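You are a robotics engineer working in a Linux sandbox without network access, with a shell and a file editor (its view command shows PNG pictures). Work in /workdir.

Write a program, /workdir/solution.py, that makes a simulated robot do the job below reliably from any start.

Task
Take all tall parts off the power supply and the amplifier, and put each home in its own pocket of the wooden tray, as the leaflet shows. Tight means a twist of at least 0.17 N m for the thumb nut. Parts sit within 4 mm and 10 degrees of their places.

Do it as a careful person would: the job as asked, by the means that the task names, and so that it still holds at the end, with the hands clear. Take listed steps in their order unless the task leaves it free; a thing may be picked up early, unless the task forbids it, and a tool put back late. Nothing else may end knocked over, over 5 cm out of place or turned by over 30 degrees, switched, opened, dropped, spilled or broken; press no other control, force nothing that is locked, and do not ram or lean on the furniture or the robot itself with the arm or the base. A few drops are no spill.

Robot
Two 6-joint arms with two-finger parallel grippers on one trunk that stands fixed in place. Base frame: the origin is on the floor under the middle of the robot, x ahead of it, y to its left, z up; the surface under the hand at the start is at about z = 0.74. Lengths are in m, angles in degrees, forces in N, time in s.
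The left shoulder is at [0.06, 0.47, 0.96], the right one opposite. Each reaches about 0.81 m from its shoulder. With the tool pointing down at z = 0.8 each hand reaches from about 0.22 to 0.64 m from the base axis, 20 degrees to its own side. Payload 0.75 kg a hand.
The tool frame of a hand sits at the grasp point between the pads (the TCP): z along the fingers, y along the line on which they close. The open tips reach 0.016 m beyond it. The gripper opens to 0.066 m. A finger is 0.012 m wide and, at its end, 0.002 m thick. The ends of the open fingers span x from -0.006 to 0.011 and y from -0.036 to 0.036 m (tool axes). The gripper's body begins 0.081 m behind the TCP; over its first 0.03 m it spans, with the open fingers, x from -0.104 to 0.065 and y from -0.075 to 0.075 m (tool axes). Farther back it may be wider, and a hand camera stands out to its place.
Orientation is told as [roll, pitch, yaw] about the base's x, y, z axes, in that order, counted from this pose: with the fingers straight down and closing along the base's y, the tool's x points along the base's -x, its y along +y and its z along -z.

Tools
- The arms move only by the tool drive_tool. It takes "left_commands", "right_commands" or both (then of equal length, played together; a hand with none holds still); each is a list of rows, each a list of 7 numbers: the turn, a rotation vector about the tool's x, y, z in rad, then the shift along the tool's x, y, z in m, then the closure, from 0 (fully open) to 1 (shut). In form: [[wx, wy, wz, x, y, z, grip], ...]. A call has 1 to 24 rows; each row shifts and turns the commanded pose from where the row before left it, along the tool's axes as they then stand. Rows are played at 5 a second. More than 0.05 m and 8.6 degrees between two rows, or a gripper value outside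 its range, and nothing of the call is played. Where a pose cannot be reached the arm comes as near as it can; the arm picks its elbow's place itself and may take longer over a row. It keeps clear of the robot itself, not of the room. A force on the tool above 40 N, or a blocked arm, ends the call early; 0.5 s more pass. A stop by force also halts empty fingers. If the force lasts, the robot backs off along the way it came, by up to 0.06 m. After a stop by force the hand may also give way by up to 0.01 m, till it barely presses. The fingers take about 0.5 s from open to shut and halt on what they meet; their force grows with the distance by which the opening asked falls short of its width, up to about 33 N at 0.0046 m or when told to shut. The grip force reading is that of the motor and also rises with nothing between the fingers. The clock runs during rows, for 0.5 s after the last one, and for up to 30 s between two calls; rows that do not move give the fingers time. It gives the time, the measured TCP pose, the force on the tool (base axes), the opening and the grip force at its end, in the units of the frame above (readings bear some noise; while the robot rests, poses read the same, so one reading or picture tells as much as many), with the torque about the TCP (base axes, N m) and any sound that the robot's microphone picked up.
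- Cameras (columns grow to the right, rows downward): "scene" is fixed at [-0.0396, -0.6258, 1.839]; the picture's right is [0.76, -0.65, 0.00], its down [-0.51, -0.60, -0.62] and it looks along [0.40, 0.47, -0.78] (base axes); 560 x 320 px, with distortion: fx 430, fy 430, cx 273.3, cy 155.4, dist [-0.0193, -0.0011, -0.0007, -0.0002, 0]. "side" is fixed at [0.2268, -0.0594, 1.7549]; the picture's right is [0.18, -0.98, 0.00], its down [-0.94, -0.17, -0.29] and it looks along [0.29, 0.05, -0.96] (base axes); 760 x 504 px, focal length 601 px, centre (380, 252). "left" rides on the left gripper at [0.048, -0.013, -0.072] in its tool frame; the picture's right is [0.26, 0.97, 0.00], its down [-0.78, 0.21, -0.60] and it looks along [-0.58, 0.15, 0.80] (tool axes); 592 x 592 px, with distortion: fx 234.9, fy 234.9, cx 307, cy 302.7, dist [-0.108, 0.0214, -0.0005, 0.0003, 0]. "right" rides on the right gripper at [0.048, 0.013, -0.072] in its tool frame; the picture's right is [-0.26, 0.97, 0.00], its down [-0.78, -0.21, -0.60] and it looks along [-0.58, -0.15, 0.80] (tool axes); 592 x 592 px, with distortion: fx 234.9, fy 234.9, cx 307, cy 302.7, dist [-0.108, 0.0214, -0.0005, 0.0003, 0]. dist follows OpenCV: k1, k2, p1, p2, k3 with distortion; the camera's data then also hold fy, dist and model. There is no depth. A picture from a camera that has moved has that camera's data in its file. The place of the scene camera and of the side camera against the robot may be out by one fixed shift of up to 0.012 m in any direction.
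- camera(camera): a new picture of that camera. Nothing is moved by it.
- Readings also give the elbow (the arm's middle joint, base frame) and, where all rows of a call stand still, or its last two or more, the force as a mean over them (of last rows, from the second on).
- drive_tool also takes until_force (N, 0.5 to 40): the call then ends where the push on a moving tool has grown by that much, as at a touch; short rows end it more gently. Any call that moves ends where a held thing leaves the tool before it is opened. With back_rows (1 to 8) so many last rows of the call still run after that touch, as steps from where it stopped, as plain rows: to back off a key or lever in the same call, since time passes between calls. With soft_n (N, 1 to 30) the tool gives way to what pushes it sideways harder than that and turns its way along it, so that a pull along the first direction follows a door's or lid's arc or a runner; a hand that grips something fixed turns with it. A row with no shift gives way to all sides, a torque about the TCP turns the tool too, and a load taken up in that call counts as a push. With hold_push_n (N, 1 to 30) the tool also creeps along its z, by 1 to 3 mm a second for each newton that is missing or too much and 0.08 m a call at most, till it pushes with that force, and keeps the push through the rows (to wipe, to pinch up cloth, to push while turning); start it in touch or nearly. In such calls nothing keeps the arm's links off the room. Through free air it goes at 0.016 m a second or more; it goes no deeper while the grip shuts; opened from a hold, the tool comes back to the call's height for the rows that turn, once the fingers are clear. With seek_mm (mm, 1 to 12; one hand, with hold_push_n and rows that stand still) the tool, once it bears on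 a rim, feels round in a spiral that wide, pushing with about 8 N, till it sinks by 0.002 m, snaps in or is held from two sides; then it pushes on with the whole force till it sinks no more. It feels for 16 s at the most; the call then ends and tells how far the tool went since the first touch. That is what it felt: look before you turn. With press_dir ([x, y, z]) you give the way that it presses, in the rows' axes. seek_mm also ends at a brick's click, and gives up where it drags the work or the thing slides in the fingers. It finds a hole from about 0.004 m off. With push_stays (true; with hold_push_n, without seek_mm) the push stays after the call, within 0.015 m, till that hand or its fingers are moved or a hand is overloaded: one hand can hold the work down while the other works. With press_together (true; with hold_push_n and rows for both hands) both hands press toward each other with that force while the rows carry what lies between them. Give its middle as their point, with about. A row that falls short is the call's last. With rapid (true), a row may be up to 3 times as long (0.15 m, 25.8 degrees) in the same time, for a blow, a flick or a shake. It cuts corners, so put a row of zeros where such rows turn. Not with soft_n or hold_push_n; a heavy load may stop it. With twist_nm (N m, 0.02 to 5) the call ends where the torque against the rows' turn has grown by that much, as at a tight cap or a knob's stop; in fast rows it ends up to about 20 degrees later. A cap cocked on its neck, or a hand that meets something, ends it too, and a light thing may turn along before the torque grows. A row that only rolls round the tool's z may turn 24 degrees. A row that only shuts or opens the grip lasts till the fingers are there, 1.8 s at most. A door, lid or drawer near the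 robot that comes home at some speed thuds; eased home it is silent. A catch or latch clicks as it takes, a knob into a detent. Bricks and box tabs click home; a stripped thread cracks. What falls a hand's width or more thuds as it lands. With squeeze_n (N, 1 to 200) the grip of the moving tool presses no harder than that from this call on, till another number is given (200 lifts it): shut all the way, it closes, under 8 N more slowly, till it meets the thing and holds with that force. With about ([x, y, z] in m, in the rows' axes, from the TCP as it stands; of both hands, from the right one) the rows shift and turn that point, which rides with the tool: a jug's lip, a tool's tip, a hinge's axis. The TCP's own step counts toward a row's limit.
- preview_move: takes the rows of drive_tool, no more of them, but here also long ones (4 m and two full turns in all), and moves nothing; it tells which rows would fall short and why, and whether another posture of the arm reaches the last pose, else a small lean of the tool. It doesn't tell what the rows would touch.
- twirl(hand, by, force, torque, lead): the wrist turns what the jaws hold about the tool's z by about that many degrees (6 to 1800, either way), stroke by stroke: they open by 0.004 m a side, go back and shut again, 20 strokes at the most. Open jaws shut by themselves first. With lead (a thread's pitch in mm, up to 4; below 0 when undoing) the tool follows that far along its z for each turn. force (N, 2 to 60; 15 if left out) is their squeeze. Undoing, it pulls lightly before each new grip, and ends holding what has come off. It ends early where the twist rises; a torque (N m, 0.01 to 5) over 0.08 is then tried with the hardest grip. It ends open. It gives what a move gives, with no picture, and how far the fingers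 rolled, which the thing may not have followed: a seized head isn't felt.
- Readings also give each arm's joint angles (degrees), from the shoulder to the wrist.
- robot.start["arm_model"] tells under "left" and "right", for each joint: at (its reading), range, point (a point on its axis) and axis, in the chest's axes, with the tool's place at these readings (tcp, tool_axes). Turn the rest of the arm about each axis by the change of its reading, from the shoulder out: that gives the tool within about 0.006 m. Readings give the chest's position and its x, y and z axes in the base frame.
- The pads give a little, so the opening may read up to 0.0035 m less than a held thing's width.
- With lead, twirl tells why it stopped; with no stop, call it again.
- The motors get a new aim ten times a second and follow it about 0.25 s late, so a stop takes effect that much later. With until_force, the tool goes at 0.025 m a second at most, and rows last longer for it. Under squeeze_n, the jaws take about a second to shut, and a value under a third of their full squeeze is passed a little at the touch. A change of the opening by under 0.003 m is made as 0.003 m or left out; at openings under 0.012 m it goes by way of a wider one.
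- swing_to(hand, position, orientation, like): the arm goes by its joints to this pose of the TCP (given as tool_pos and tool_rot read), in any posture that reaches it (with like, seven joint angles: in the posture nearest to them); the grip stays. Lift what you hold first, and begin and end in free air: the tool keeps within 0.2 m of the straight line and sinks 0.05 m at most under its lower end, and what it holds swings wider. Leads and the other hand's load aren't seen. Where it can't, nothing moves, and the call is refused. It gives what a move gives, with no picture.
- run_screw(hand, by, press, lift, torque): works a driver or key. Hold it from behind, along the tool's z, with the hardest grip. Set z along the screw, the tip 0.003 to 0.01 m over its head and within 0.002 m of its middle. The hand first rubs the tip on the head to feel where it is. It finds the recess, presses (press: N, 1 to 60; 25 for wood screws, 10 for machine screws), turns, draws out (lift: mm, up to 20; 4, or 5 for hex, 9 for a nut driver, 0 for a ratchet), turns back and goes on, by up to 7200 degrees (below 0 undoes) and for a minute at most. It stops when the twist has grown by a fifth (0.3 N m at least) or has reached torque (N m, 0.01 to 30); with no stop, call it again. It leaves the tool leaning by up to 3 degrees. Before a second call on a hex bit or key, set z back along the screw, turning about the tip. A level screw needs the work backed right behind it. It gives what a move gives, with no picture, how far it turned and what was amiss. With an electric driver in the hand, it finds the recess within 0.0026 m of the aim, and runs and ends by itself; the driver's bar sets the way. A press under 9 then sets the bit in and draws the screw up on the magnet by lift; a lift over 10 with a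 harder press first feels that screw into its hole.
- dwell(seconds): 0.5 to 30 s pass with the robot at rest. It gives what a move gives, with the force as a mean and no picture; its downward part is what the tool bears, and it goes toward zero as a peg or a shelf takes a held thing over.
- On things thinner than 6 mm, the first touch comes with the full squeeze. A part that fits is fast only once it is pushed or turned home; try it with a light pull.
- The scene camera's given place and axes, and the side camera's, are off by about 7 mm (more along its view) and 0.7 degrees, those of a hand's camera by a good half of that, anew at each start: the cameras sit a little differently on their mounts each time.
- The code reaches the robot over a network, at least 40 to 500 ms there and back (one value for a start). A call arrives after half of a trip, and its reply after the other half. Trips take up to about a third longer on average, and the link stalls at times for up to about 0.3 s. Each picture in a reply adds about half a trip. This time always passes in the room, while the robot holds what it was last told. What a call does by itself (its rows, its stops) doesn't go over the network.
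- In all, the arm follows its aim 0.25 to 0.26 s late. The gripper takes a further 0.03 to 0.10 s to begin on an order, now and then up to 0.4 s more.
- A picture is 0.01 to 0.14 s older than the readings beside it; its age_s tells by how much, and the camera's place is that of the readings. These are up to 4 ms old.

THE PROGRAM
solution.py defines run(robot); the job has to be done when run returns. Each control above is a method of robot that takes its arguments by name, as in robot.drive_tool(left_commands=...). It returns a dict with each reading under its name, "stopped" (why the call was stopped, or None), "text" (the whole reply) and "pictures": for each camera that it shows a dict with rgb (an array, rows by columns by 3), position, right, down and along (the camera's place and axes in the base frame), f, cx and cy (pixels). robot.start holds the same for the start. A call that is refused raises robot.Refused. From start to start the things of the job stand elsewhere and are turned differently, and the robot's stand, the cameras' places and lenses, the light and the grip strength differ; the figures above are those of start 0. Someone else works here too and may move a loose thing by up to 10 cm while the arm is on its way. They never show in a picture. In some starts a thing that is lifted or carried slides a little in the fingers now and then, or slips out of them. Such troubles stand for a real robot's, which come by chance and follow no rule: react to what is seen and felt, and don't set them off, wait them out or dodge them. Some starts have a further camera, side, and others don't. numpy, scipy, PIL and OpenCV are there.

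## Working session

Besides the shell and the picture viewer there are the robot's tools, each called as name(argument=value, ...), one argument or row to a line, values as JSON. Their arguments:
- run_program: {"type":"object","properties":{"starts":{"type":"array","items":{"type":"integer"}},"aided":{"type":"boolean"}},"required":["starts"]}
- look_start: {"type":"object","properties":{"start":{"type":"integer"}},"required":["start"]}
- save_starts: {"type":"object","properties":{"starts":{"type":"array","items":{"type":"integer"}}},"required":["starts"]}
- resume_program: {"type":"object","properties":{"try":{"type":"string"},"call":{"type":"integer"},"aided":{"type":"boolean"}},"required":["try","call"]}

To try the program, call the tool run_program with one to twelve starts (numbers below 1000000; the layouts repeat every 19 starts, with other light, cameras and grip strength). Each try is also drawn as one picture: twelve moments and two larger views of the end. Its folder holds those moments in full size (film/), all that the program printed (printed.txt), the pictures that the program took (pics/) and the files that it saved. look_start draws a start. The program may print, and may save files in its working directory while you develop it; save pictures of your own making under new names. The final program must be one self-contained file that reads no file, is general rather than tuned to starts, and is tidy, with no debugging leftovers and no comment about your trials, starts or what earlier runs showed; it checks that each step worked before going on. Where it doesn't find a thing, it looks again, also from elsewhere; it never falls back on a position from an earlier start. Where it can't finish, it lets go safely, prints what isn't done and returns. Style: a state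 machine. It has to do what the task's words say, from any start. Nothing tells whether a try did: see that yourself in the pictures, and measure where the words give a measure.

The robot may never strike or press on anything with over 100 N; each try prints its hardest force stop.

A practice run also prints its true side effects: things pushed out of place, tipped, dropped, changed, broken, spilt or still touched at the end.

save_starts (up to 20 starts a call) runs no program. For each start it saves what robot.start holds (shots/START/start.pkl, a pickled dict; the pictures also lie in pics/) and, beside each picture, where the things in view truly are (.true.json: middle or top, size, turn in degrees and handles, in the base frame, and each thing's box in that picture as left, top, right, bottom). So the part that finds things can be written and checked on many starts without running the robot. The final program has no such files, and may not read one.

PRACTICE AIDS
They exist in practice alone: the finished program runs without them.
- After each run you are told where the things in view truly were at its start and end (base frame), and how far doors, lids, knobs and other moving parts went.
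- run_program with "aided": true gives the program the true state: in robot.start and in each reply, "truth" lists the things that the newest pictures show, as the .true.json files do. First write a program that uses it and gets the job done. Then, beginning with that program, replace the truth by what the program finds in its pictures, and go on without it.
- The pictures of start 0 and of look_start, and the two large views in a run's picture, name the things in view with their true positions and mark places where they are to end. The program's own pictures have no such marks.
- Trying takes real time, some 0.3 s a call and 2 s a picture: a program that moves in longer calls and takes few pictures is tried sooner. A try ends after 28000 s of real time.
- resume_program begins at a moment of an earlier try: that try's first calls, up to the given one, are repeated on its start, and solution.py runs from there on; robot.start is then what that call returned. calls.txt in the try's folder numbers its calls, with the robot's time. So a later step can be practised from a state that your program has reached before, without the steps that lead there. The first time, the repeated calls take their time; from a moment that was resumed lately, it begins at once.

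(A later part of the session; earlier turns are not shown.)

```bash
cd /workdir; cat src/a_geometry.py src/b_models.py
```

```text
"""Strips the power supply and the amplifier and sorts their tall parts into the tray.

The arms' readings are some millimetres and degrees off, so the program first calibrates
each arm against what its camera sees (fingers, tray, boards) and then works in that
corrected frame.  Every part is carried by a planned grasp, directly or by way of a
put-down that both hands reach, and is looked at before and after each step.
Lengths are in metres unless a table says millimetres; poses are 4 x 4 matrices.
"""
import enum
import functools
import itertools
import math
from dataclasses import dataclass

import cv2
import numpy as np
from scipy.spatial import ConvexHull
from scipy.spatial.transform import Rotation

MM = 0.001
DEG = math.pi / 180
UP = np.array([0.0, 0.0, 1.0])


# ---------------------------------------------------------------- geometry

def rot_x(a):
    c, s = math.cos(a), math.sin(a)
    return np.array([[1, 0, 0], [0, c, -s], [0, s, c]])


def rot_y(a):
    c, s = math.cos(a), math.sin(a)
    return np.array([[c, 0, s], [0, 1, 0], [-s, 0, c]])


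def rot_z(a):
    c, s = math.cos(a), math.sin(a)
    return np.array([[c, -s, 0], [s, c, 0], [0, 0, 1]])


def rot_of(vector):
    return cv2.Rodrigues(np.asarray(vector, float))[0]


def rotvec_of(R):
    return Rotation.from_matrix(R).as_rotvec()


def pose(R=None, p=(0, 0, 0)):
    T = np.eye(4)
    if R is not None:
        T[:3, :3] = R
    T[:3, 3] = p
    return T


def flat_pose(x, y, z, yaw):
    return pose(rot_z(yaw), (x, y, z))


def inv(T):
    return pose(T[:3, :3].T, -T[:3, :3].T @ T[:3, 3])


def apply(T, points):
    return points @ T[:3, :3].T + T[:3, 3]


def shifted(T, by):
    return pose(T[:3, :3], T[:3, 3] + by)


def raised(T, height):
    return shifted(T, UP * height)


def step_of(twist):
    """The small pose given by three shifts and a rotation vector."""
    return pose(rot_of(twist[3:]), twist[:3])


def twist_of(T):
    return np.r_[T[:3, 3], rotvec_of(T[:3, :3])]


def adjoint(T):
    """Carries a twist from T's own frame into the frame that T is given in."""
    R = T[:3, :3]
    return np.block([[R, np.cross(T[:3, 3], R.T).T], [np.zeros((3, 3)), R]])


def between(A, B, share):
    turn = rotvec_of(B[:3, :3] @ A[:3, :3].T)
    return pose(rot_of(turn * share) @ A[:3, :3], A[:3, 3] + (B[:3, 3] - A[:3, 3]) * share)


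def gap_between(A, B):
    """Distance and angle between two poses."""
    cosine = (np.sum(A[:3, :3] * B[:3, :3]) - 1) / 2
    return np.linalg.norm(A[:3, 3] - B[:3, 3]), math.acos(min(1.0, max(-1.0, cosine)))


def yaw_of(T):
    return math.atan2(T[1, 0], T[0, 0])


def tilt_of(T):
    return math.acos(min(1.0, max(-1.0, T[2, 2])))


def wrapped(angle, period=2 * math.pi):
    return (angle + period / 2) % period - period / 2


def unit(v):
    return v / (np.linalg.norm(v, axis=-1, keepdims=True) + 1e-12)


FINGERS_DOWN = np.diag([-1.0, 1.0, -1.0])


def tool_rotation(yaw, lean):
    """Fingers down, their tips leaning toward the heading yaw; they close level."""
    return rot_z(yaw) @ rot_y(-lean) @ FINGERS_DOWN


class Convex:
    """A convex body, for hiding edges and for keeping clear of things."""

    def __init__(self, points):
        hull = ConvexHull(points)
        self.corners = np.asarray(points, float)[hull.vertices]
        planes = hull.equations[np.unique(hull.equations.round(5), axis=0, return_index=True)[1]]
        self.normals, self.offsets = planes[:, :3], planes[:, 3]

    def distance(self, points):
        """A lower bound of each point's distance; below zero inside."""
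        return (points @ self.normals.T + self.offsets).max(-1)

    def hides(self, eye, points, margin):
        """Which points have this body, grown by the margin, between them and the eye."""
        at_eye = self.normals @ eye + self.offsets - margin
        rate = (points - eye) @ self.normals.T
        rate[np.abs(rate) < 1e-12] = 1e-12
        crossing = -at_eye / rate
        enter = np.where(rate < 0, crossing, 0).max(1)
        leave = np.where(rate > 0, crossing, 1).min(1)
        return enter < leave


# ---------------------------------------------------------------- arm kinematics

HANDS = ("left", "right")
SIDE = {"left": 1, "right": -1}
OTHER = {"left": "right", "right": "left"}
UPPER_ARM = np.array([0.05955, 0.0, 0.3])
FOREARM = 0.3
HAND_LENGTH = 0.1998
FULL_GAP = 0.066


def arm_frames(q):
    """Elbow, wrist and the rotations of forearm, wrist and tool, seen from the shoulder."""
    upper = rot_z(q[0]) @ rot_y(q[1])
    fore = upper @ rot_y(q[2])
    rolled = fore @ rot_z(q[3])
    elbow = upper @ UPPER_ARM
    return elbow, elbow + fore[:, 2] * FOREARM, fore, rolled, rolled @ rot_y(q[4]) @ rot_z(q[5])


def forward(q):
    _, wrist, _, _, R = arm_frames(q)
    return pose(R, wrist + R[:, 2] * HAND_LENGTH)


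def backward(T):
    """Joint angles (waist, shoulder, elbow, roll, pitch, spin) with the elbow up, for one pose or many."""
    wx, wy, wz = np.moveaxis(T[..., :3, 3] - T[..., :3, 2] * HAND_LENGTH, -1, 0)
    upper, crook = np.linalg.norm(UPPER_ARM), math.atan2(UPPER_ARM[0], UPPER_ARM[2])
    bend = np.arccos(np.clip((wx ** 2 + wy ** 2 + wz ** 2 - upper ** 2 - FOREARM ** 2) / (2 * upper * FOREARM),
                             -1, 0.998))
    slope = np.arctan2(np.hypot(wx, wy), wz) - np.arctan2(FOREARM * np.sin(bend), upper + FOREARM * np.cos(bend))
    waist = np.arctan2(wy, wx)
    rx, ry, rz = np.moveaxis(T[..., :3, :3], (-2, -1), (0, 1))
    outward, y = np.cos(waist) * rx + np.sin(waist) * ry, np.cos(waist) * ry - np.sin(waist) * rx
    c, s = np.cos(slope + bend), np.sin(slope + bend)
    x, z = c * outward - s * rz, s * outward + c * rz
    return np.stack([waist, slope - crook, bend + crook, np.arctan2(y[2], x[2]),
                     np.arccos(np.clip(z[2], -1, 1)), np.arctan2(z[1], -z[0])], -1)


def gravity_torques(q):
    """About what the arm's own weight puts on each joint, in N m."""
    elbow, wrist, fore, rolled, R = arm_frames(q)
    hand = 0.8 * (R[:, 2] * 0.09 - R[:, 0] * 0.015)
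    beyond_elbow = hand + 1.15 * (wrist - elbow)
    beyond_shoulder = beyond_elbow + 2.06 * elbow

    def about(moment, axis):
        return 9.81 * (moment[0] * axis[1] - moment[1] * axis[0])

    return np.array([0, about(beyond_shoulder, fore[:, 1]), about(beyond_elbow, fore[:, 1]),
                     about(hand, fore[:, 2]), about(hand, rolled[:, 1]), 0])


def camera_mount(hand):
    """Where the hand's camera is meant to sit in the tool frame."""
    s = SIDE[hand]
    along = unit(np.array([-0.576, 0.153 * s, 0.803]))
    right = unit(np.array([along[1], -along[0], 0]))
    return pose(np.c_[right, np.cross(along, right), along], (0.048, -0.013 * s, -0.072))


# ---------------------------------------------------------------- shapes of things

@dataclass
class Edges:
    """Sample points on edges.  sense is +1 where the side that 'out' points to is the
    lighter one, -1 where it is the darker one and 0 where that isn't known."""
    at: np.ndarray
    along: np.ndarray
    out: np.ndarray
    sense: np.ndarray

    def __len__(self):
        return len(self.at)

    def __getitem__(self, which):
        return Edges(self.at[which], self.along[which], self.out[which], self.sense[which])


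def joined(edges):
    return Edges(*(np.concatenate([getattr(e, name) for e in edges])
                   for name in ("at", "along", "out", "sense")))


def line_edge(a, b, out, sense, step):
    """Ends and step in millimetres, as in all the shapes below."""
    a, b = np.array(a, float), np.array(b, float)
    n = max(1, round(np.linalg.norm(b - a) / step))
    share = (np.arange(n)[:, None] + 0.5) / n
    return Edges((a + (b - a) * share) * MM, np.tile(unit(b - a), (n, 1)),
                 np.tile(unit(np.array(out, float)), (n, 1)), np.full(n, sense))


def rectangle_edge(x, y, width, depth, z, sense, step):
    corners = [(x + a * width / 2, y + b * depth / 2, z) for a, b in ((1, -1), (1, 1), (-1, 1), (-1, -1))]
    outs = ((1, 0, 0), (0, 1, 0), (-1, 0, 0), (0, -1, 0))
    return joined([line_edge(corners[i], corners[(i + 1) % 4], outs[i], sense, step) for i in range(4)])


def radials(n):
    angle = (np.arange(n) + 0.5) * 2 * math.pi / n
    return np.c_[np.cos(angle), np.sin(angle), np.zeros(n)]


def circle_edge(x, y, radius, z, sense, step):
    out = radials(max(8, round(2 * math.pi * radius / step)))
    return Edges((out * radius + (x, y, z)) * MM, np.cross(UP, out), out, np.full(len(out), sense))


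def box_corners(xs, ys, zs):
    return np.array(list(itertools.product(xs, ys, zs)), float) * MM


class Box:
    """A combed box has fins, so that its edges along y don't show."""

    def __init__(self, width, depth, low, high, x=0, y=0, combed=False):
        self.ways = (0, 2) if combed else (0, 1, 2)
        self.middle = np.array([x, y, (low + high) / 2])
        self.half = np.array([width, depth, high - low]) / 2
        self.body = Convex(box_corners(*np.c_[self.middle - self.half, self.middle + self.half]))

    def edges(self, eye, step):
        found, axes = [], np.eye(3)
        for k, a, b in itertools.product(self.ways, (1, -1), (1, -1)):
            u, v, w = axes[(k + 1) % 3] * a, axes[(k + 2) % 3] * b, axes[k] * self.half
            middle = self.middle + (u + v) * self.half
            if max((eye / MM - middle) @ u, (eye / MM - middle) @ v) > 0:
                found.append(line_edge(middle - w, middle + w, u + v, 0, step))
        return found


class Cylinder:
    def __init__(self, radius, low, high, x=0, y=0):
        self.radius, self.low, self.high, self.axis = radius, low, high, np.array([x, y, 0])
        ring = radials(16) * radius + self.axis
        self.body = Convex(np.r_[ring + UP * low, ring + UP * high] * MM)

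    def edges(self, eye, step):
        found = []
        for z, face in ((self.low, -1), (self.high, 1)):
            rim = circle_edge(*self.axis[:2], self.radius, z, 0, step)
            found.append(rim[(((eye - rim.at) * rim.out).sum(1) > 0) | ((eye[2] / MM - z) * face > 0)])
        x, y, _ = eye / MM - self.axis
        if math.hypot(x, y) > self.radius:
            for s in (1, -1):
                out = rot_z(math.atan2(y, x) + s * math.acos(self.radius / math.hypot(x, y)))[:, 0]
                foot = self.axis + out * self.radius
                found.append(line_edge(foot + UP * self.low, foot + UP * self.high, out, 0, step))
        return found


class Ring:
    """A torus that lies flat; its tube is oval."""

    def __init__(self, outer, inner, height):
        self.radius, self.tube = (outer + inner) / 2, (outer - inner) / 2
        self.middle, self.stretch = UP * height / 2, np.array([1, 1, height / 2 / self.tube])
        self.body = Convex(np.concatenate([
            radials(16) * (self.radius + self.tube * math.cos(a)) + self.middle * (1 + math.sin(a))
            for a in np.array([-90, -45, 0, 45, 90]) * DEG]) * MM)

    def edges(self, eye, step):
        found, eye_rounded = [], (eye / MM - self.middle) / self.stretch
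        for side in (1, -1) if abs(unit(eye / MM - self.middle)[2]) > 0.75 else (1,):
            radial = radials(round(2 * math.pi * (self.radius + side * self.tube) / step))
            a, b = radial @ eye_rounded - self.radius, eye_rounded[2]
            angle = np.arctan2(b, a) - side * np.sign(b) * np.arccos(np.minimum(1, self.tube / np.hypot(a, b)))
            out = radial * np.cos(angle)[:, None] + UP * np.sin(angle)[:, None]
            at, out = (radial * self.radius + out * self.tube) * self.stretch + self.middle, unit(out / self.stretch)
            found.append(Edges(at * MM, unit(np.cross(out, eye / MM - at)), out, np.zeros(len(at), int)))
        return found


EDGE_STEP = 2.0
SIDE_COS = 0.6


class Shape:
    """A rigid thing: solids, and marks that are seen on them from above, from below and from either side in x."""

    def __init__(self, solids=(), above=(), below=(), beside=((), ())):
        self.solids = solids
        faces = (above, UP, 0), (below, -UP, 0), (beside[0], (1, 0, 0), SIDE_COS), (beside[1], (-1, 0, 0), SIDE_COS)
        self.marks = [(joined(marks), normal, least) for marks, normal, least in faces if marks]
        self.bodies = [solid.body for solid in solids]

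    def edges(self, eye):
        found = [marks[unit(eye - marks.at) @ normal > least] for marks, normal, least in self.marks]
        for solid in self.solids:
            own = joined(solid.edges(eye, EDGE_STEP))
            for body in self.bodies:
                if body is not solid.body:
                    own = own[~body.hides(eye, own.at, -0.2 * MM)]
            found.append(own)
        return joined(found)


class Outline:
    """Edges that look the same from everywhere."""

    def __init__(self, edges):
        self.lines = joined(edges)

    def edges(self, eye):
        return self.lines


def finger_shape(gap):
    """The outline of both fingers in the tool frame."""
    lines = (((8.09, 2.74, 14), (13.93, 15.08, -15), (1, 1, 0)),
             ((-2.97, 0.23, 12), (-25.19, 6.4, -48), (-1, -1, 0)),
             ((6, -0.07, 15.1), (-1.5, -0.07, 15.1), (0, -1, 1)))
    half = np.array([0, gap / MM / 2, 0])
    return Outline([line_edge((a + half) * flip, (b + half) * flip, out * flip, 1, 2.0)
                    for a, b, out in lines for flip in np.array([(1, 1, 1), (1, -1, 1)])])


# A finger in slices from its tip back: z, the span in x, the span in y beyond the half gap.
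FINGER_SLICES = ((15.6, (-2, 8), (0, 2.4)), (-15, (-13, 14), (3, 15.1)), (-40, (-22.5, 21), (5.5, 26)),
                 (-52, (-26, 27.5), (6.5, 26)), (-81, (-25, 22), (7, 26)))
FINGER_BODIES = {s: [Convex(np.concatenate([box_corners(xs, np.array(ys) * s, [z]) for z, xs, ys in pair]))
                     for pair in (FINGER_SLICES[:3], FINGER_SLICES[2:])] for s in (1, -1)}
FINGER_TIP = np.array([3, 0, 15.6]) * MM

TABLE_Z = 0.74
TRAY_SIZE = (440, 160, 12)
TRAY_Z = TABLE_Z + TRAY_SIZE[2] * MM
POCKET_DEPTH = 6 * MM
BOARD_Z = TABLE_Z + 6.6 * MM

# Pockets in the tray's frame (x along it from the copper end, y away from the labels).
POCKETS = {
    "transformer": [(-186, 35.5, 44, 37)],
    "choke": [(-132, 35.6, 33, 27), (-84, 35.6, 33, 27)],
    "wide coil": [(-186, -26.3, 49.2, 49.2)],
    "narrow coil": [(-132, -26.2, 37.3, 37.3), (-84, -26.2, 37.3, 37.3)],
    "cover": [(-20, 43.8, 57, 51)],
    "nut": [(-20, -6.1, 18, 18), (-20, -43, 18, 18)],
    "brace": [(39, 8, 21, 123)],
    "long block": [(80, 8, 21, 59), (118, 8, 21, 59)],
    "fat capacitor": [(158, 44, 25, 25), (158, 3, 25, 25)],
    "short block": [(158, -40, 19, 23)],
    "slim capacitor": [(196, 30, 16, 16), (196, -14, 16, 16)],
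}
ALL_POCKETS = [pocket for pockets in POCKETS.values() for pocket in pockets]


class TrayTop:
    """Hides what lies behind a pocket's rim."""

    @staticmethod
    def hides(eye, points, margin):
        crossing = (points + (eye - points) * points[:, 2:] / (points[:, 2:] - eye[2]))[:, :2] / MM
        pockets = np.array(ALL_POCKETS)
        through = (np.abs(crossing[:, None] - pockets[:, :2]) < pockets[:, 2:] / 2).all(2).any(1)
        sunk = (points[:, 2] < -margin) & (points[:, 2] > TABLE_Z - TRAY_Z - 2 * MM)
        return sunk & ~through & (np.abs(crossing) < np.array(TRAY_SIZE[:2]) / 2).all(1)


# The flat chips of each board, which serve as landmarks.
CHIPS = {
    "supply": [(6.7, 75.2, 25.7, 26.4), (-21.5, 75.4, 13.3, 6.9), (53.7, 39.5, 10.1, 5.2), (8.5, 7.7, 13.6, 6.5),
               (35.5, -30.6, 13.5, 4.4), (61.7, -50.2, 12.1, 4.7), (-26.7, -68.1, 16.3, 6.0),
               (17.8, -67.3, 18.7, 18.7), (15.5, -88.7, 13.7, 5.8)],
    "amplifier": [(-27.0, 60.5, 16.3, 8.1), (30.3, 65.4, 15.3, 6.9), (-26.5, 37.2, 22.1, 22.5), (7.2, 43.5, 17.3, 6.9),
                  (43.4, 11.9, 15.5, 7.0), (-26.8, -6.4, 8.9, 5.6), (14.4, -7.3, 10.0, 5.3),
                  (-27.1, -40.8, 12.6, 4.5), (-9.6, -79.0, 24.2, 24.1)],
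}
BOARD_SIZE = (163, 203)
BOARD_OF = {"left": "supply", "right": "amplifier"}


def board_shape(name):
    chips = [rectangle_edge(*chip, 1.2, 1, 2.5) for chip in CHIPS[name]]
    pads = [circle_edge(70.3 * a, 90 * b, 3.4, 0, -1, 2) for a in (1, -1) for b in (1, -1)]
    return Shape(above=chips + pads)


LANDMARKS = {
    "tray": Shape(above=[rectangle_edge(*pocket, 0, 1, 4.5) for pocket in ALL_POCKETS]),
    "supply": board_shape("supply"),
    "amplifier": board_shape("amplifier"),
}
LANDMARK_Z = {"tray": TRAY_Z, "supply": BOARD_Z, "amplifier": BOARD_Z}
SLABS = [("tray", Box(*TRAY_SIZE[:2], -TRAY_SIZE[2], 0).body)] + [
    (board, Box(*size, -6.6, 1).body) for board in CHIPS for size in (BOARD_SIZE, (24, 248))]


def cooling_block(width, length, height, fins):
    fin, spine = 1.9, 2.0
    pitch = (length - fin) / (fins - 1)

    def comb(z):
        for k, s in itertools.product(range(fins - 1), (1, -1)):
            a, b = k * pitch + fin - length / 2, (k + 1) * pitch - length / 2
            yield line_edge((s * spine, a, z), (s * width / 2, a, z), (0, 1, 0), -1, 3.5)
            yield line_edge((s * spine, b, z), (s * width / 2, b, z), (0, -1, 0), -1, 3.5)
            yield line_edge((s * spine, a, z), (s * spine, b, z), (s, 0, 0), -1, 2.5)

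    def tips(x):
        for k in range(fins - 1):
            a, b = k * pitch + fin - length / 2, (k + 1) * pitch - length / 2
            yield line_edge((x, a, 0), (x, a, height), (0, 1, 0), -1, 5)
            yield line_edge((x, b, 0), (x, b, height), (0, -1, 0), -1, 5)

    return Shape([Box(width, length, 0, height, combed=True)], list(comb(height)), list(comb(0)),
                 (list(tips(width / 2)), list(tips(-width / 2))))


def capacitor(radius, height, vent):
    return Shape([Cylinder(radius, 0.6, height - 0.9)], [circle_edge(0, 0, vent, height + 0.2, -1, 1.5)])


@dataclass
class Paint:
    """Points on one surface of a part, the ways they face and their colours."""
    points: np.ndarray
    normals: np.ndarray
    colours: np.ndarray


def leads(width, depth, z):
    """The top of a bobbin: red leads at +y, a blue and a yellow one at -y, cream round them."""
    runs = (((-0.33, 0.4), (-0.1, 0.325), 1.3, (150, 50, 45)), ((0.2, 0.33), (0.34, 0.395), 1.3, (150, 50, 45)),
            ((-0.34, -0.37), (-0.19, -0.31), 1.3, (60, 70, 110)), ((0.04, -0.3), (0.32, -0.37), 1.3, (200, 170, 70)),
            ((-0.15, 0.45), (0.15, 0.45), 0, (190, 180, 150)), ((-0.2, -0.44), (0.2, -0.44), 0, (190, 180, 150)))
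    points = [(x * width, y * depth, z + rise) for a, b, rise, _ in runs for x, y in np.linspace(a, b, 4)]
    return (Paint(np.array(points) * MM, np.tile(UP, (len(points), 1)), np.repeat([run[3] for run in runs], 4, 0)),)


def sleeve(radius, height, colour):
    """A capacitor's sleeve leaves its metal top bare and has a light band near the foot."""
    ring, metal = radials(16), (150, 150, 150)
    top = np.concatenate([ring * radius * share + UP * height for share in (0.45, 0.87)])
    band = np.concatenate([ring * radius + UP * z for z in (BAND - 0.3, BAND + 0.3, BAND - 1.6, BAND + 2)])
    return (Paint(top * MM, np.tile(UP, (32, 1)), np.repeat([metal, colour], 16, 0)),
            Paint(band * MM, np.tile(ring, (4, 1)), np.repeat([metal, colour], 32, 0)))


BAND = 3.2
@dataclass(eq=False)
class Kind:
    """A sort of part and the leaflet's step that it belongs to.

    Each grip is (heading of the tool, width, height of the pinch), in degrees and millimetres, the best first.
    symmetry counts the turns about its axis that leave it the same, 0 if it is round.  A reversible part
    is the same upside down.  Where only colours tell its sides apart, paint holds these.
    clarity is the share of its edges that a picture usually shows, and tints are the ends of the range
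    of its hue, against the table's.
    """
    name: str
    step: int
    shape: Shape
    grips: tuple
    symmetry: int
    clarity: float
    tints: tuple
    reversible: bool = False
    paint: tuple = ()

    def corners(self):
        return Convex(np.concatenate([body.corners for body in self.shape.bodies])).corners

    def cloud(self):
        """Points all over it."""
        points = []
        for body in self.shape.bodies:
            grid = np.array(list(itertools.product(*(np.linspace(a, b, 2 + int((b - a) / 0.009))
                                                     for a, b in zip(body.corners.min(0), body.corners.max(0))))))
            points += [body.corners, grid[body.distance(grid) < 1e-6]]
        return np.unique(np.concatenate(points).round(5), axis=0)

    def middle(self):
        return UP * self.corners[:, 2].max() / 2

    def radius(self):
        return np.linalg.norm(self.corners - self.middle, axis=1).max()

    def turns(self):
        count = self.symmetry or 24
        return np.array([pose(rot_z(2 * math.pi * k / count)) for k in range(count)])

    def clearness(self, fit):
        """How well a fit's edges show: about 1 for the part itself."""
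        return fit.support / self.clarity if fit.count >= 25 else 0.0

    def turned(self, T, R):
        """The pose turned about the part's middle and the base's axes."""
        return pose(R @ T[:3, :3], apply(T, self.middle) - R @ T[:3, :3] @ self.middle)

    def apart(self, A, B):
        """The distance between the middles of two poses, and the least angle that its symmetry leaves."""
        cosine = A[:3, 2] @ B[:3, 2]
        if self.symmetry:
            cosine = (np.sum(A[:3, :3] @ self.turns[:, :3, :3] * B[:3, :3], (1, 2)).max() - 1) / 2
        return np.linalg.norm(apply(A, self.middle) - apply(B, self.middle)), math.acos(np.clip(cosine, -1, 1))

    def tipped(self):
        quarter = math.pi / 2
        return [rot_y(quarter), rot_x(quarter), rot_y(-quarter), rot_x(-quarter)]

    def sides(self):
        """The rotations in which it may lie on a level floor, as far as its outline tells them apart,
        each with its symmetry about the vertical."""
        two_ended = not self.reversible and self.symmetry != 1
        sides = [(R, 2 if self.symmetry else 0) for R in (np.eye(3), rot_y(math.pi))[:1 + two_ended]]
        return sides + [(R, 1 if two_ended else 2) for R in self.tipped[:2 if self.symmetry else 1]]

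    def steady_sides(self):
        """The same for the ways in which it can be put down, upright first."""
        sizes = [np.ptp(self.corners @ R.T, axis=0) for R in self.tipped[:(1, 4, 2)[self.symmetry]]]
        return [(np.eye(3), self.symmetry)] + [(R, 1) for R, (x, y, z) in zip(self.tipped, sizes) if z < 2 * min(x, y)]

    def attitudes(self, step, sides):
        """Poses in which it rests on one of these sides, with its middle over the origin."""
        found = []
        for side, symmetry in sides:
            for yaw in np.arange(0, 2 * math.pi / symmetry - 1e-6, step) if symmetry else [0]:
                R = rot_z(yaw) @ side
                found.append(pose(R, -np.r_[(R @ self.middle)[:2], (self.corners @ R[2]).min()]))
        return np.array(found)

    def levelled(self, T):
        """The pose turned onto the nearest side."""
        if self.symmetry:
            k = np.abs(T[2, :3]).argmax()
            up = T[:3, k] * np.sign(T[2, k])
        else:
            up = T[:3, 2] * np.sign(T[2, 2]) if abs(T[2, 2]) > 0.7 else unit(UP - T[:3, 2] * T[2, 2])
        return self.turned(T, rot_of(unit(np.cross(up, UP)) * math.acos(min(1.0, up[2]))))


GREY, BRASS, STEEL = ((-0.05, -0.06), (0.05, 0.1)), ((0.13, 0.38), (0.2, 0.55)), ((-0.12, -0.2), (-0.24, -0.38))
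COPPER, WOUND, BLUE = ((0.3, 0.36), (0.4, 0.55)), ((0, 0), (0.3, 0.4)), ((-0.08, -0.27), (-0.5, -0.95))

# Within each step the low parts come first, since tall neighbours get in the hand's way.
KINDS = {kind.name: kind for kind in (
    Kind("nut", 2, Shape([Cylinder(7.5, 0, 8.6), Cylinder(12.4, 8.6, 17.5)], [circle_edge(0, 0, 3.2, 17.5, 1, 1.5)],
                         [circle_edge(0, 0, 3.2, 0, 1, 1.5)]),
         ((0, 25, 13), (0, 25, 10)), 0, 0.6, BRASS),
    Kind("brace", 2, Shape([Box(18, 120, 0, 8)], [circle_edge(0, y, 3.6, 8, 0, 1.5) for y in (49.7, -49.7)]),
         ((90, 18, 6.5), (90, 18, 8)), 2, 0.6, STEEL, reversible=True),
    Kind("cover", 2, Shape([Box(53, 47, 0, 43.4)], [rectangle_edge(x, y, 2.4, 12, 43.4, 1, 2.8)
                                                    for x in (-21, -14, 14, 21) for y in (-12, 12)]),
         ((0, 48, 30), (90, 54, 30)), 2, 0.55, GREY),
    Kind("narrow coil", 3, Shape([Ring(16, 3.6, 13.9)]), ((0, 33, 8),), 0, 0.45, COPPER, reversible=True),
    Kind("wide coil", 3, Shape([Ring(21.9, 5.3, 18)]), ((0, 45, 9.5),), 0, 0.45, COPPER, reversible=True),
    Kind("choke", 3, Shape([Box(29.9, 11.6, 0, 25.9), Box(21, 24.2, 4, 22.6)]), ((90, 30, 16), (0, 24, 16)),
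         1, 0.6, WOUND, paint=leads(21, 24.2, 22.6)),
    Kind("transformer", 3, Shape([Box(40.8, 16.2, 0, 34.1), Box(28.6, 34.1, 4.5, 29.5)]), ((90, 41, 21), (0, 34, 21)),
         1, 0.6, WOUND, paint=leads(28.6, 34.1, 29.5)),
    Kind("short block", 4, cooling_block(16, 20.2, 24, 4), ((90, 16, 16), (0, 20, 16)), 2, 0.6, GREY, reversible=True),
    Kind("slim capacitor", 4, capacitor(6.5, 25, 4.9), ((0, 13, 17),), 0, 0.6, BLUE,
         paint=sleeve(6.5, 24.6, (55, 90, 165))),
    Kind("long block", 4, cooling_block(18, 56.4, 34.1, 11), ((90, 18, 24), (0, 56, 24)), 2, 0.6, GREY, reversible=True),
    Kind("fat capacitor", 4, capacitor(11, 36, 8.2), ((0, 22, 25),), 0, 0.6, GREY,
         paint=sleeve(11, 35.6, (45, 45, 48))),
)}

# What has to come off the supply before a part is free.
HELD_BY = {"brace": "nut", "transformer": "brace"}
STUD_TOP = 57
STUDS = [Cylinder(radius, 0, top, -38, y).body for radius, top in ((5.5, 42.4), (3, STUD_TOP)) for y in (50, -50)]

# Where the parts sit on their boards: kind, x, y and the height of the foot.
SEATS = {
    "supply": [("nut", -38, 50, 50.4), ("nut", -38, -50, 50.4), ("brace", -38, 0, 42.4), ("wide coil", 45, 0, 0),
               ("choke", 45, 68, 0), ("choke", 45, -68, 0), ("transformer", -38, 0, 0)],
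    "amplifier": [("narrow coil", -54, -68, 0), ("narrow coil", 54, -68, 0), ("slim capacitor", -54, -11, 0),
                  ("slim capacitor", 54, -11, 0), ("fat capacitor", 0, 16, 0), ("fat capacitor", 0, 70, 0),
                  ("short block", 0, -45, 0), ("long block", -54, 56, 0), ("long block", 54, 56, 0)],
}

# The leaflet leans back from its lower edge, which runs along y.
LEAFLET_CORNERS = [(0, -210, 6), (0, 210, 6), (148.5, 210, 266), (148.5, -210, 266)]
LEAFLET = Outline([line_edge(LEAFLET_CORNERS[i], LEAFLET_CORNERS[(i + 1) % 4], out, -1, 8)
                   for i, out in enumerate(((-0.5, 0, -1), (0, 1, 0), (0.5, 0, 1), (0, -1, 0)))])
LEAFLET_BODY = Convex(np.r_[np.array(LEAFLET_CORNERS) * MM, box_corners((0, 170), (-210, 210), [0])])


def outline_points(xs, ys, z, step):
    return rectangle_edge(np.mean(xs), np.mean(ys), xs[1] - xs[0], ys[1] - ys[0], z, 0, step).at


def finger_points():
    """Points on the finger on the +y side, with y counted from the half gap."""
    slices = np.array([(z, *xs, *ys) for z, xs, ys in FINGER_SLICES[::-1]])
    points = []
    for z in (15.6, 12, 8, 3, -3, -9, -15, -23, -32, -42, -52, -66):
        x0, x1, y0, y1 = (np.interp(z, slices[:, 0], slices[:, k]) for k in (1, 2, 3, 4))
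        points += [(x, y1, z) for x in np.linspace(x0, x1, 3 if z > -20 else 5)] + [(x0, y0, z), (x1, y0, z)]
    return np.array(points) * MM


FINGER_POINTS = finger_points()
BODY_POINTS = np.concatenate(
    [outline_points((-37, 37), (-75, 75), z, 12) for z in (-81, -111)]
    + [outline_points((-104, -45), (-25, 25), z, 12) for z in (-81, -125)]
    + [outline_points((40, 66), (-25, 25), z, 10) for z in (-68, -90)]
    + [outline_points((-45, 45), (-45, 45), z, 25) for z in (-160, -230)])


def both_fingers(gap):
    points = FINGER_POINTS + (0, gap / 2, 0)
    return np.r_[points, points * (1, -1, 1)]
```

```bash
cd /workdir; cat src/c_vision.py
```

```text
# ---------------------------------------------------------------- fitting shapes to pictures

class View:
    """A picture with its lens; 'pose' is the camera's place in the world."""

    def __init__(self, picture):
        self.rgb = picture["rgb"]
        self.focal = np.array([picture["f"], picture.get("fy", picture["f"])])
        self.centre = np.array([picture["cx"], picture["cy"]])
        self.dist = np.asarray(picture.get("dist", np.zeros(5)), float)
        axes = np.array([picture["right"], picture["down"], picture["along"]]).T
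        self.pose = pose(Rotation.from_matrix(axes).as_matrix(), picture["position"])
        self.size = np.array(self.rgb.shape[1::-1])
        self.image = self.rgb.astype(np.float32)
        self.fingers = []
        self._slopes = {}

    def pixels(self, points):
        """Pixels of points that are given in the camera's frame."""
        depth = np.maximum(points[..., 2], 1e-3)
        x, y = np.clip(points[..., 0] / depth, -3, 3), np.clip(points[..., 1] / depth, -3, 3)
        k1, k2, p1, p2 = self.dist[:4]
        r2 = x * x + y * y
        k = 1 + r2 * (k1 + k2 * r2)
        return np.stack([x * k + 2 * p1 * x * y + p2 * (r2 + 2 * x * x),
                         y * k + 2 * p2 * x * y + p1 * (r2 + 2 * y * y)], -1) * self.focal + self.centre

    def project(self, points):
        return self.pixels(apply(inv(self.pose), points))

    def inside(self, pixels, border=4):
        return ((pixels > border) & (pixels < self.size - 1 - border)).all(-1)

    def sample(self, pixels):
        pixels = pixels.astype(np.float32)
        return cv2.remap(self.image, pixels[..., 0], pixels[..., 1], cv2.INTER_LINEAR,
                         borderMode=cv2.BORDER_REPLICATE)

    def slopes(self, blur):
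        """Gradients of the log colours, as [row, column, channel, x or y]."""
        if blur not in self._slopes:
            soft = cv2.GaussianBlur(np.log(self.image + DARK), (0, 0), blur)
            self._slopes[blur] = np.stack([cv2.Sobel(soft, -1, 1, 0), cv2.Sobel(soft, -1, 0, 1)], -1) * blur / 3.2
        return self._slopes[blur]

    def shows(self, points, bodies):
        """Which points are in the picture and hidden neither by the fingers nor by these bodies."""
        in_camera = apply(inv(self.pose), points)
        shown = (in_camera[:, 2] > 0.02) & self.inside(self.pixels(in_camera))
        for body, place, margin in self.fingers + bodies:
            back = inv(place)
            shown[shown] = ~body.hides(apply(back, self.pose[:3, 3]), apply(back, points[shown]), margin)
        return shown

    def visible(self, shape, T, bodies):
        edges = shape.edges(apply(inv(T), self.pose[:3, 3]))
        return edges[self.shows(apply(T, edges.at), bodies)]

    def covered(self, bodies):
        """The pixels that show the fingers or these bodies."""
        cells = np.stack(np.meshgrid(*(np.arange(1.5, n, 4) for n in self.size)), -1)
        plain = cv2.undistortPoints(((cells - self.centre) / self.focal).reshape(-1, 1, 2), np.eye(3), self.dist)
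        rays, mask = np.c_[plain[:, 0], np.ones(len(plain))], np.zeros(len(plain), bool)
        for body, place, margin in self.fingers + bodies:
            M = inv(place) @ self.pose
            mask |= body.hides(M[:3, 3], apply(M, rays), margin + MM)
        return mask.reshape(cells.shape[:2]).repeat(4, 0).repeat(4, 1)

    def traces(self, edges, T):
        """Pixels of the edges at pose T, and their normals in the picture."""
        M = inv(self.pose) @ T
        at = self.pixels(apply(M, edges.at))
        along = unit(self.pixels(apply(M, edges.at + edges.along * 1e-4)) - at)
        normal = np.c_[-along[:, 1], along[:, 0]]
        outward = self.pixels(apply(M, edges.at + edges.out * 1e-4)) - at
        return at, normal * np.where((outward * normal).sum(1) < 0, -1, 1)[:, None]

    def rates(self, edges, T, normal):
        """Pixels that each edge moves along its normal per twist of the shape in its own frame."""
        M = inv(self.pose) @ T
        points = apply(M, edges.at)
        at = self.pixels(points)
        slope = np.stack([((self.pixels(points + d * 1e-5) - at) * normal).sum(1) for d in np.eye(3)], 1) / 1e-5
        slope = slope @ M[:3, :3]
        return np.c_[slope, np.cross(edges.at, slope)]

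    def nearest_edges(self, at, normal, sense, reach):
        """Offset along each normal to the likeliest edge, and that edge's contrast."""
        s = np.arange(-reach - 1.5, reach + 1.6, 0.5)
        line = at[:, None] + normal[:, None] * s[None, :, None]
        along = np.c_[normal[:, 1], -normal[:, 0]][:, None]
        colours = sum(self.sample(line + along * k) for k in (-1.2, 0, 1.2)) / 3
        change = colours[:, 2:] - colours[:, :-2]
        strength = np.where(sense[:, None] == 0, np.sqrt((change ** 2).mean(2)), change.mean(2) * sense[:, None])
        contrast = strength / (colours[:, 1:-1].mean(2) + DARK)
        before, here, after = strength[:, :-2], strength[:, 1:-1], strength[:, 2:]
        contrast, s = contrast[:, 1:-1], s[2:-2]
        merit = np.where((here >= before) & (here > after) & (contrast > FAINT),
                         contrast / (contrast + 0.1 + 1e-3 * (contrast < 0)) * np.exp(-(s / reach) ** 2), 0)
        row, best = np.arange(len(at)), merit.argmax(1)
        a, b, c = before[row, best], here[row, best], after[row, best]
        offset = s[best] + 0.25 * np.clip((a - c) / np.minimum(a - 2 * b + c, -1e-6), -1, 1)
        return offset, np.where(merit[row, best] > 0, contrast[row, best], 0)


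DARK = 12.0
FAINT = 0.02
EDGE_NOISE = 0.9


@dataclass
class Fit:
    pose: np.ndarray
    support: float
    count: int
    information: np.ndarray


def spread_of(shift, turn, about=np.eye(4)):
    """Columns: how far a pose may be out along and round the axes of 'about', as twists in its own frame."""
    return adjoint(about) @ np.diag(np.r_[np.broadcast_to(shift, 3) * MM, np.broadcast_to(turn, 3) * DEG])


def refine(sights, shape, guess, spread, start=None, reaches=(4, 3, 2, 2)):
    """Draws a shape onto the edges of the (view, hiding bodies) pairs in sights."""
    z = np.zeros(spread.shape[1]) if start is None else start.copy()
    information, support, count = np.zeros((6, 6)), 0.0, 0
    for reach in reaches:
        T = guess @ step_of(spread @ z)
        found = []
        for view, bodies in sights:
            edges = view.visible(shape, T, bodies)
            if len(edges):
                at, normal = view.traces(edges, T)
                found.append((view.rates(edges, T, normal), *view.nearest_edges(at, normal, edges.sense, reach)))
        if not found:
            break
        rates, offset, contrast = (np.concatenate(x) for x in zip(*found))
        J, trust, move = rates @ spread, contrast / (contrast + 0.04), np.zeros(len(z))
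        for width in (0.6, 0.4, 0.3, 0.25):
            weight = trust / (1 + ((offset - J @ move) / (reach * width)) ** 2) ** 2 / EDGE_NOISE ** 2
            move = np.linalg.solve(J.T @ (J * weight[:, None]) + np.eye(len(z)), J.T @ (weight * offset) - z)
        z += move
        information = rates.T @ (rates * weight[:, None])
        support, count = np.mean(trust * np.exp(-((offset - J @ move) / 0.8) ** 2)), len(offset)
    return Fit(guess @ step_of(spread @ z), float(support), count, information)


def edge_scores(view, edges, normal, poses, blur, blind=None):
    """For each of many poses and each edge: how well it lies on the picture's gradients, and if it is in sight."""
    M = (inv(view.pose) @ poses).astype(np.float32)
    at = view.pixels(edges.at.astype(np.float32) @ M[:, :3, :3].transpose(0, 2, 1) + M[:, None, :3, 3])
    cell = np.clip(at + 0.5, 0, view.size - 1).astype(np.int32)
    slopes = view.slopes(blur)[cell[..., 1], cell[..., 0]]
    across = slopes[..., 0] * normal[..., 0, None] + slopes[..., 1] * normal[..., 1, None]
    strength = np.where(edges.sense == 0, np.sqrt((across ** 2).mean(-1)), across.mean(-1) * edges.sense)
    total = np.sqrt((slopes ** 2).sum(-1).mean(-1))
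    in_sight = view.inside(at) if blind is None else view.inside(at) & ~blind[cell[..., 1], cell[..., 0]]
    return strength * np.abs(strength) / (total * (total + 0.12) + 1e-9) * in_sight, in_sight


def best_fit(sights, shape, guess, spread, tries=4):
    """The best fit within about three spreads of the guess."""
    view, edges = max(((view, view.visible(shape, guess, bodies)) for view, bodies in sights), key=lambda e: len(e[1]))
    if len(edges) < 12:
        return Fit(guess, 0.0, 0, np.zeros((6, 6)))
    edges = edges[::math.ceil(len(edges) / 130)]
    _, normal = view.traces(edges, guess)
    _, sizes, ways = np.linalg.svd(view.rates(edges, guess, normal) @ spread / math.sqrt(len(edges)), False)
    pitch = 1.5
    while np.prod(2 * np.floor(2.8 * sizes / pitch) + 1) > 20000:
        pitch *= 1.15
    grid = np.stack(np.meshgrid(*(np.arange(-n, n + 1) * pitch / max(size, 1e-9)
                                  for size, n in zip(sizes, np.floor(2.8 * sizes / pitch)))), -1)
    grid = grid.reshape(-1, len(sizes))
    grid = grid[np.linalg.norm(grid, axis=1) < 3.2]
    twists = grid @ ways @ spread.T
    steps = np.tile(np.eye(4), (len(grid), 1, 1))
    steps[:, :3, :3], steps[:, :3, 3] = Rotation.from_rotvec(twists[:, 3:]).as_matrix(), twists[:, :3]
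    blur = max(1.0, round(pitch * 1.5) / 2)
    scores = np.concatenate([edge_scores(view, edges, normal, guess @ steps[i:i + 1000], blur)[0].mean(1)
                             for i in range(0, len(grid), 1000)])
    scores -= 0.002 * (grid ** 2).sum(1)
    reaches = [r for r in (14, 9, 6, 4) if r < 2.7 * pitch] + [3, 2, 2]
    fits = []
    while len(fits) < tries and scores.max() > -1:
        best = grid[scores.argmax()]
        scores[np.linalg.norm((grid - best) * sizes, axis=1) < 1.8 * pitch] = -2
        fits.append(refine(sights, shape, guess, spread, best @ ways, reaches))
    return max(fits, key=lambda fit: fit.support * min(1, fit.count / (0.8 * max(f.count for f in fits) + 1)))


def sweep(sights, kind, groups, pitch, count):
    """The likeliest poses of a part; the poses of each group lie near each other and are turned alike."""
    blinds = [view.covered(bodies) for view, bodies in sights]
    found = []
    for poses in groups:
        T, total, seen = poses.mean(0), np.zeros(len(poses)), np.full(len(poses), 60.0)
        for (view, _), blind in zip(sights, blinds):
            if view.inside(view.project(T[:3, 3]), -30):
                edges = kind.shape.edges(apply(inv(T), view.pose[:3, 3]))
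                edges = edges[::math.ceil(len(edges) / 90)]
                blur = max(1.0, round(1.2 * view.focal[0] * pitch / gap_between(T, view.pose)[0]) / 2)
                scores, in_sight = edge_scores(view, edges, view.traces(edges, T)[1], poses, blur, blind)
                total, seen = total + scores.sum(1), seen + in_sight.sum(1)
        found.append(((total / seen).max(), poses[(total / seen).argmax()]))
    best = []
    for _, T in sorted(found, key=lambda entry: -entry[0]):
        if len(best) < count and all(np.greater(kind.apart(T, other), (3 * pitch, 25 * DEG)).any() for other in best):
            best.append(T)
    return best


def paint_score(sights, kind, T):
    """Above zero as far as the part's colours are seen where this pose puts them, below zero as far as not."""
    own, score = [(body, T, -0.3 * MM) for body in kind.shape.bodies], 0.0
    for paint, (view, bodies) in itertools.product(kind.paint, sights):
        points = apply(T, paint.points)
        facing = (unit(view.pose[:3, 3] - points) * (paint.normals @ T[:3, :3].T)).sum(1) > 0.3
        shown = facing & view.shows(points, bodies + own)
        if shown.sum() >= 8:
            seen, painted = (np.concatenate(opponent_colours(image)) for image in
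                             (view.sample(view.project(points[None, shown])), paint.colours[None, shown]))
            painted -= painted.mean(1, keepdims=True)
            score += np.sum((seen - 0.06 * painted) * painted)
    return score


def right_way_round(sights, kind, T, top):
    """Of the poses that have the same outline, the one that the part's colours speak for.
    A reversible part's top is taken to point the given way."""
    if kind.reversible and T[:3, 2] @ top < 0:
        return kind.turned(T, rot_of(T[:3, 1] * math.pi))
    if not kind.paint:
        return T
    others = [kind.turned(T, rot_of(axis * math.pi)) for axis in T[:3, :3].T]
    scores = [paint_score(sights, kind, T) + 0.1] + [paint_score(sights, kind, other) for other in others]
    return ([T] + others)[np.argmax(scores)]


def overhead(view, middle, size, pitch):
    """The level plane through middle as seen from above: x to the right, y downward."""
    xs, ys = ((np.arange(round(extent / pitch)) + 0.5) * pitch - extent / 2 for extent in size)
    points = np.stack(np.broadcast_arrays(xs[None, :], ys[:, None], 0.0), -1) + middle
    return view.sample(view.project(points)), points


def ground_colours(view, bodies, points):
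    """The smoothed log colours at a grid of points, and which of the points are well in sight."""
    pixels = view.project(points)
    cell = np.clip(pixels, 0, view.size - 1).astype(np.int32)
    steep = unit(view.pose[:3, 3] - points)[..., 2] > 0.55
    shown = view.inside(pixels) & steep & ~view.covered(bodies)[cell[..., 1], cell[..., 0]]
    return cv2.GaussianBlur(np.log(view.sample(pixels) + DARK), (0, 0), 0.9), shown


def surroundings(colours, shown):
    """The mean of the colours that are shown round each point of a grid."""
    weight = np.dstack([shown] * 3).astype(np.float32)
    return cv2.blur(colours * weight, (61, 61)) / (cv2.blur(weight, (61, 61)) + 1e-6)


def differences(a, b, shown):
    """From 0 to 1, how far two grids of log colours differ by more than a slight shift or another exposure."""
    b, near = b - np.median((b - a)[shown], 0).astype(np.float32), np.ones((3, 3))
    spans = [(cv2.erode(x, near), cv2.dilate(x, near)) for x in (b, a)]
    outside = np.max([np.maximum(x - high, low - x) for x, (low, high) in zip((a, b), spans)], (0, 3))
    busy = np.min([(high - low).max(2) for low, high in spans], 0)
    return np.clip((outside - 0.25 * busy) / 0.12 - 0.25, 0, 1) * shown


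def plan_drawing(name, yaw, pitch):
    """A rough coloured plan of the tray or a board, lying on the bench, with a weight for each cell."""
    width, depth = TRAY_SIZE[:2] if name == "tray" else BOARD_SIZE
    if name == "tray":
        patches = [((0, 0, width, depth), (190, 145, 95)), ((-138, -69, 160, 18), (190, 75, 40)),
                   ((2, -69, 112, 18), (55, 85, 120)), ((140, -69, 156, 18), (200, 200, 195))]
        patches += [(pocket, (60, 56, 52)) for pocket in ALL_POCKETS]
    else:
        patches = [((0, 0, width, depth), (140, 135, 125)),
                   ((0, 0, width - 11, depth - 11), (135, 95, 40) if name == "supply" else (30, 105, 50))]
        patches += [(chip, (50, 48, 48)) for chip in CHIPS[name]]
    outline = (0, 0, width + 30, depth + 30)
    half = np.ceil(np.abs(rot_z(yaw)[:2, :2]) @ outline[2:] * MM / 2 / pitch).astype(int)
    xs, ys = (np.arange(-n, n + 1) * pitch / MM for n in half)
    local = np.stack(np.broadcast_arrays(xs[None, :], ys[:, None]), -1) @ rot_z(yaw)[:2, :2]

    def covered(patch):
        return np.clip(0.5 + (np.array(patch[2:]) / 2 - np.abs(local - patch[:2])) * MM / pitch, 0, 1).prod(-1)

    drawing = np.full(local.shape[:2] + (3,), 112.0)
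    for patch, colour in patches:
        drawing += (np.array(colour) - drawing) * covered(patch)[..., None]
    return drawing.astype(np.float32), covered(outline).astype(np.float32)


def opponent_colours(image):
    """Lightness and two hue channels that a colour cast only shifts."""
    r, g, b = np.log(image + DARK).transpose(2, 0, 1)
    return [(r + g + b) / 6, r - g, (r + g) / 2 - b]


def hues(image):
    return np.stack(opponent_colours(image)[1:], -1).reshape(-1, 2)


def match_plan(view, name, middle, size, yaws, pitch=4 * MM):
    """Where on the bench the plan of the tray or a board fits a view best: (score, pose)."""
    image, points = overhead(view, np.array([*middle, LANDMARK_Z[name]]), size, pitch)
    channels, best = opponent_colours(image), (-1.0, None)
    for yaw in yaws:
        drawing, weight = plan_drawing(name, yaw, pitch)
        weight /= weight.sum()
        product = variance = norm = 0
        for seen, drawn in zip(channels, opponent_colours(drawing)):
            drawn = drawn - (drawn * weight).sum()
            product = product + cv2.filter2D(seen, -1, drawn * weight)
            variance = variance + cv2.filter2D(seen ** 2, -1, weight) - cv2.filter2D(seen, -1, weight) ** 2
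            norm += (drawn ** 2 * weight).sum()
        score = product / np.sqrt(norm * (np.maximum(variance, 0) + 0.2 * norm))
        cell = np.unravel_index(score.argmax(), score.shape)
        if score[cell] > best[0]:
            best = float(score[cell]), pose(rot_z(yaw), points[cell])
    return best


# ---------------------------------------------------------------- calibration

class Calibration:
    """A Kalman filter over the arms' errors and the places of tray and boards.

    Of each arm it holds the joints' offsets, their give under the arm's weight, the
    shoulder's pose and the camera's pose on the hand; of each landmark x, y and yaw.
    """
    ARM_SPREAD = np.r_[np.array([1.3, 1, 1, 3, 2.5, 3.5]) * DEG, np.array([0.03, 0.15, 0.2, 0.2]) * DEG,
                       [3 * MM] * 3, [0.3 * DEG] * 2, [4.5 * MM] * 3, [0.55 * DEG] * 3]
    USUAL_GIVE = np.array([0, -0.1, -0.4, -0.1]) * DEG
    SLACK = np.diag(np.r_[[0.3 * MM] * 3, [0.1 * DEG] * 3] ** 2)

    def __init__(self, shoulders):
        self.shoulders = shoulders
        n = len(self.ARM_SPREAD)
        self.slots = {hand: np.arange(n) + n * i for i, hand in enumerate(HANDS)}
        self.slots.update({name: np.arange(3) + 2 * n + 3 * i for i, name in enumerate(LANDMARKS)})
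        self.forget()

    def forget(self):
        self.P = np.diag(np.r_[self.ARM_SPREAD, self.ARM_SPREAD, np.ones(3 * len(LANDMARKS))] ** 2)
        self.x = np.zeros(len(self.P))
        self.prior, self.history = (self.x.copy(), self.P.copy()), []

    def set_landmark(self, name, T, shift, turn):
        """Forgets what was known of a landmark's place."""
        slot = self.slots[name]
        for x, P in ((self.x, self.P), self.prior):
            x[slot] = T[0, 3], T[1, 3], yaw_of(T)
            P[slot, :] = P[:, slot] = 0
            P[slot, slot] = shift ** 2, shift ** 2, turn ** 2

    def loosen(self, name, shift, turn):
        """Allows for a landmark having been nudged."""
        slot = self.slots[name]
        self.P[slot, slot] += shift ** 2, shift ** 2, turn ** 2

    def landmark(self, name, x=None):
        u, v, yaw = (self.x if x is None else x)[self.slots[name]]
        return flat_pose(u, v, LANDMARK_Z[name], yaw)

    def shoulder(self, hand, x=None):
        own = (self.x if x is None else x)[self.slots[hand]]
        return pose(rot_x(own[13]) @ rot_y(own[14]), self.shoulders[hand] + own[10:13])

    def joint_errors(self, hand, q, x=None):
        own = (self.x if x is None else x)[self.slots[hand]]
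        return own[:6] + np.r_[0, own[6:10] + self.USUAL_GIVE, 0] * gravity_torques(q)

    def tool(self, hand, q, x=None):
        """The tool's true pose at these joint readings."""
        return self.shoulder(hand, x) @ forward(q + self.joint_errors(hand, q, x))

    def joints(self, hand, T):
        """The joint readings at which the tool truly stands at T."""
        q = backward(inv(self.shoulder(hand)) @ T)
        return q - self.joint_errors(hand, q - self.x[self.slots[hand][:6]])

    def mount(self, hand, x=None):
        return camera_mount(hand) @ step_of((self.x if x is None else x)[self.slots[hand][15:]])

    def sighting(self, hand, q, name, x):
        """The pose of a landmark, or of the fingers, in the camera's frame."""
        if name == "fingers":
            return inv(self.mount(hand, x))
        return inv(self.tool(hand, q, x) @ self.mount(hand, x)) @ self.landmark(name, x)

    def linearised(self, hand, q, name, x):
        """The sighting, and its rates as twists of the camera."""
        seen = self.sighting(hand, q, name, x)
        rates = np.zeros((6, len(x)))
        for i in np.r_[self.slots[hand], self.slots.get(name, [])].astype(int):
            nudged = x.copy()
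            nudged[i] += 1e-6
            D = self.sighting(hand, q, name, nudged) @ inv(seen)
            rates[:, i] = np.r_[D[:3, 3], D[2, 1], D[0, 2], D[1, 0]] / 1e-6
        return seen, rates

    def expect(self, hand, q, name):
        """The expected sighting, and its spread in the landmark's own frame."""
        seen, rates = self.linearised(hand, q, name, self.x)
        carry = adjoint(inv(seen))
        return seen, carry @ np.linalg.cholesky(rates @ self.P @ rates.T + self.SLACK)

    def learn(self, hand, q, name, seen, information):
        carry = adjoint(seen)
        noise = carry @ np.linalg.inv(information + np.eye(6) * 25) @ carry.T
        entry = hand, q, name, seen, noise + self.SLACK * (0.1 if name == "fingers" else 1)
        self.history.append(entry)
        self.update(entry, self.x.copy())

    def update(self, entry, about):
        hand, q, name, seen, noise = entry
        expected, H = self.linearised(hand, q, name, about)
        gain = self.P @ H.T @ np.linalg.inv(H @ self.P @ H.T + noise)
        self.x = self.x + gain @ (twist_of(seen @ inv(expected)) - H @ (self.x - about))
        keep = np.eye(len(self.x)) - gain @ H
        self.P = keep @ self.P @ keep.T + gain @ noise @ gain.T

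    def reconsider(self):
        """Goes over the sightings so far again, linearised about the present estimate."""
        about = self.x.copy()
        self.x, self.P = self.prior[0].copy(), self.prior[1].copy()
        for entry in self.history:
            self.update(entry, about)
```

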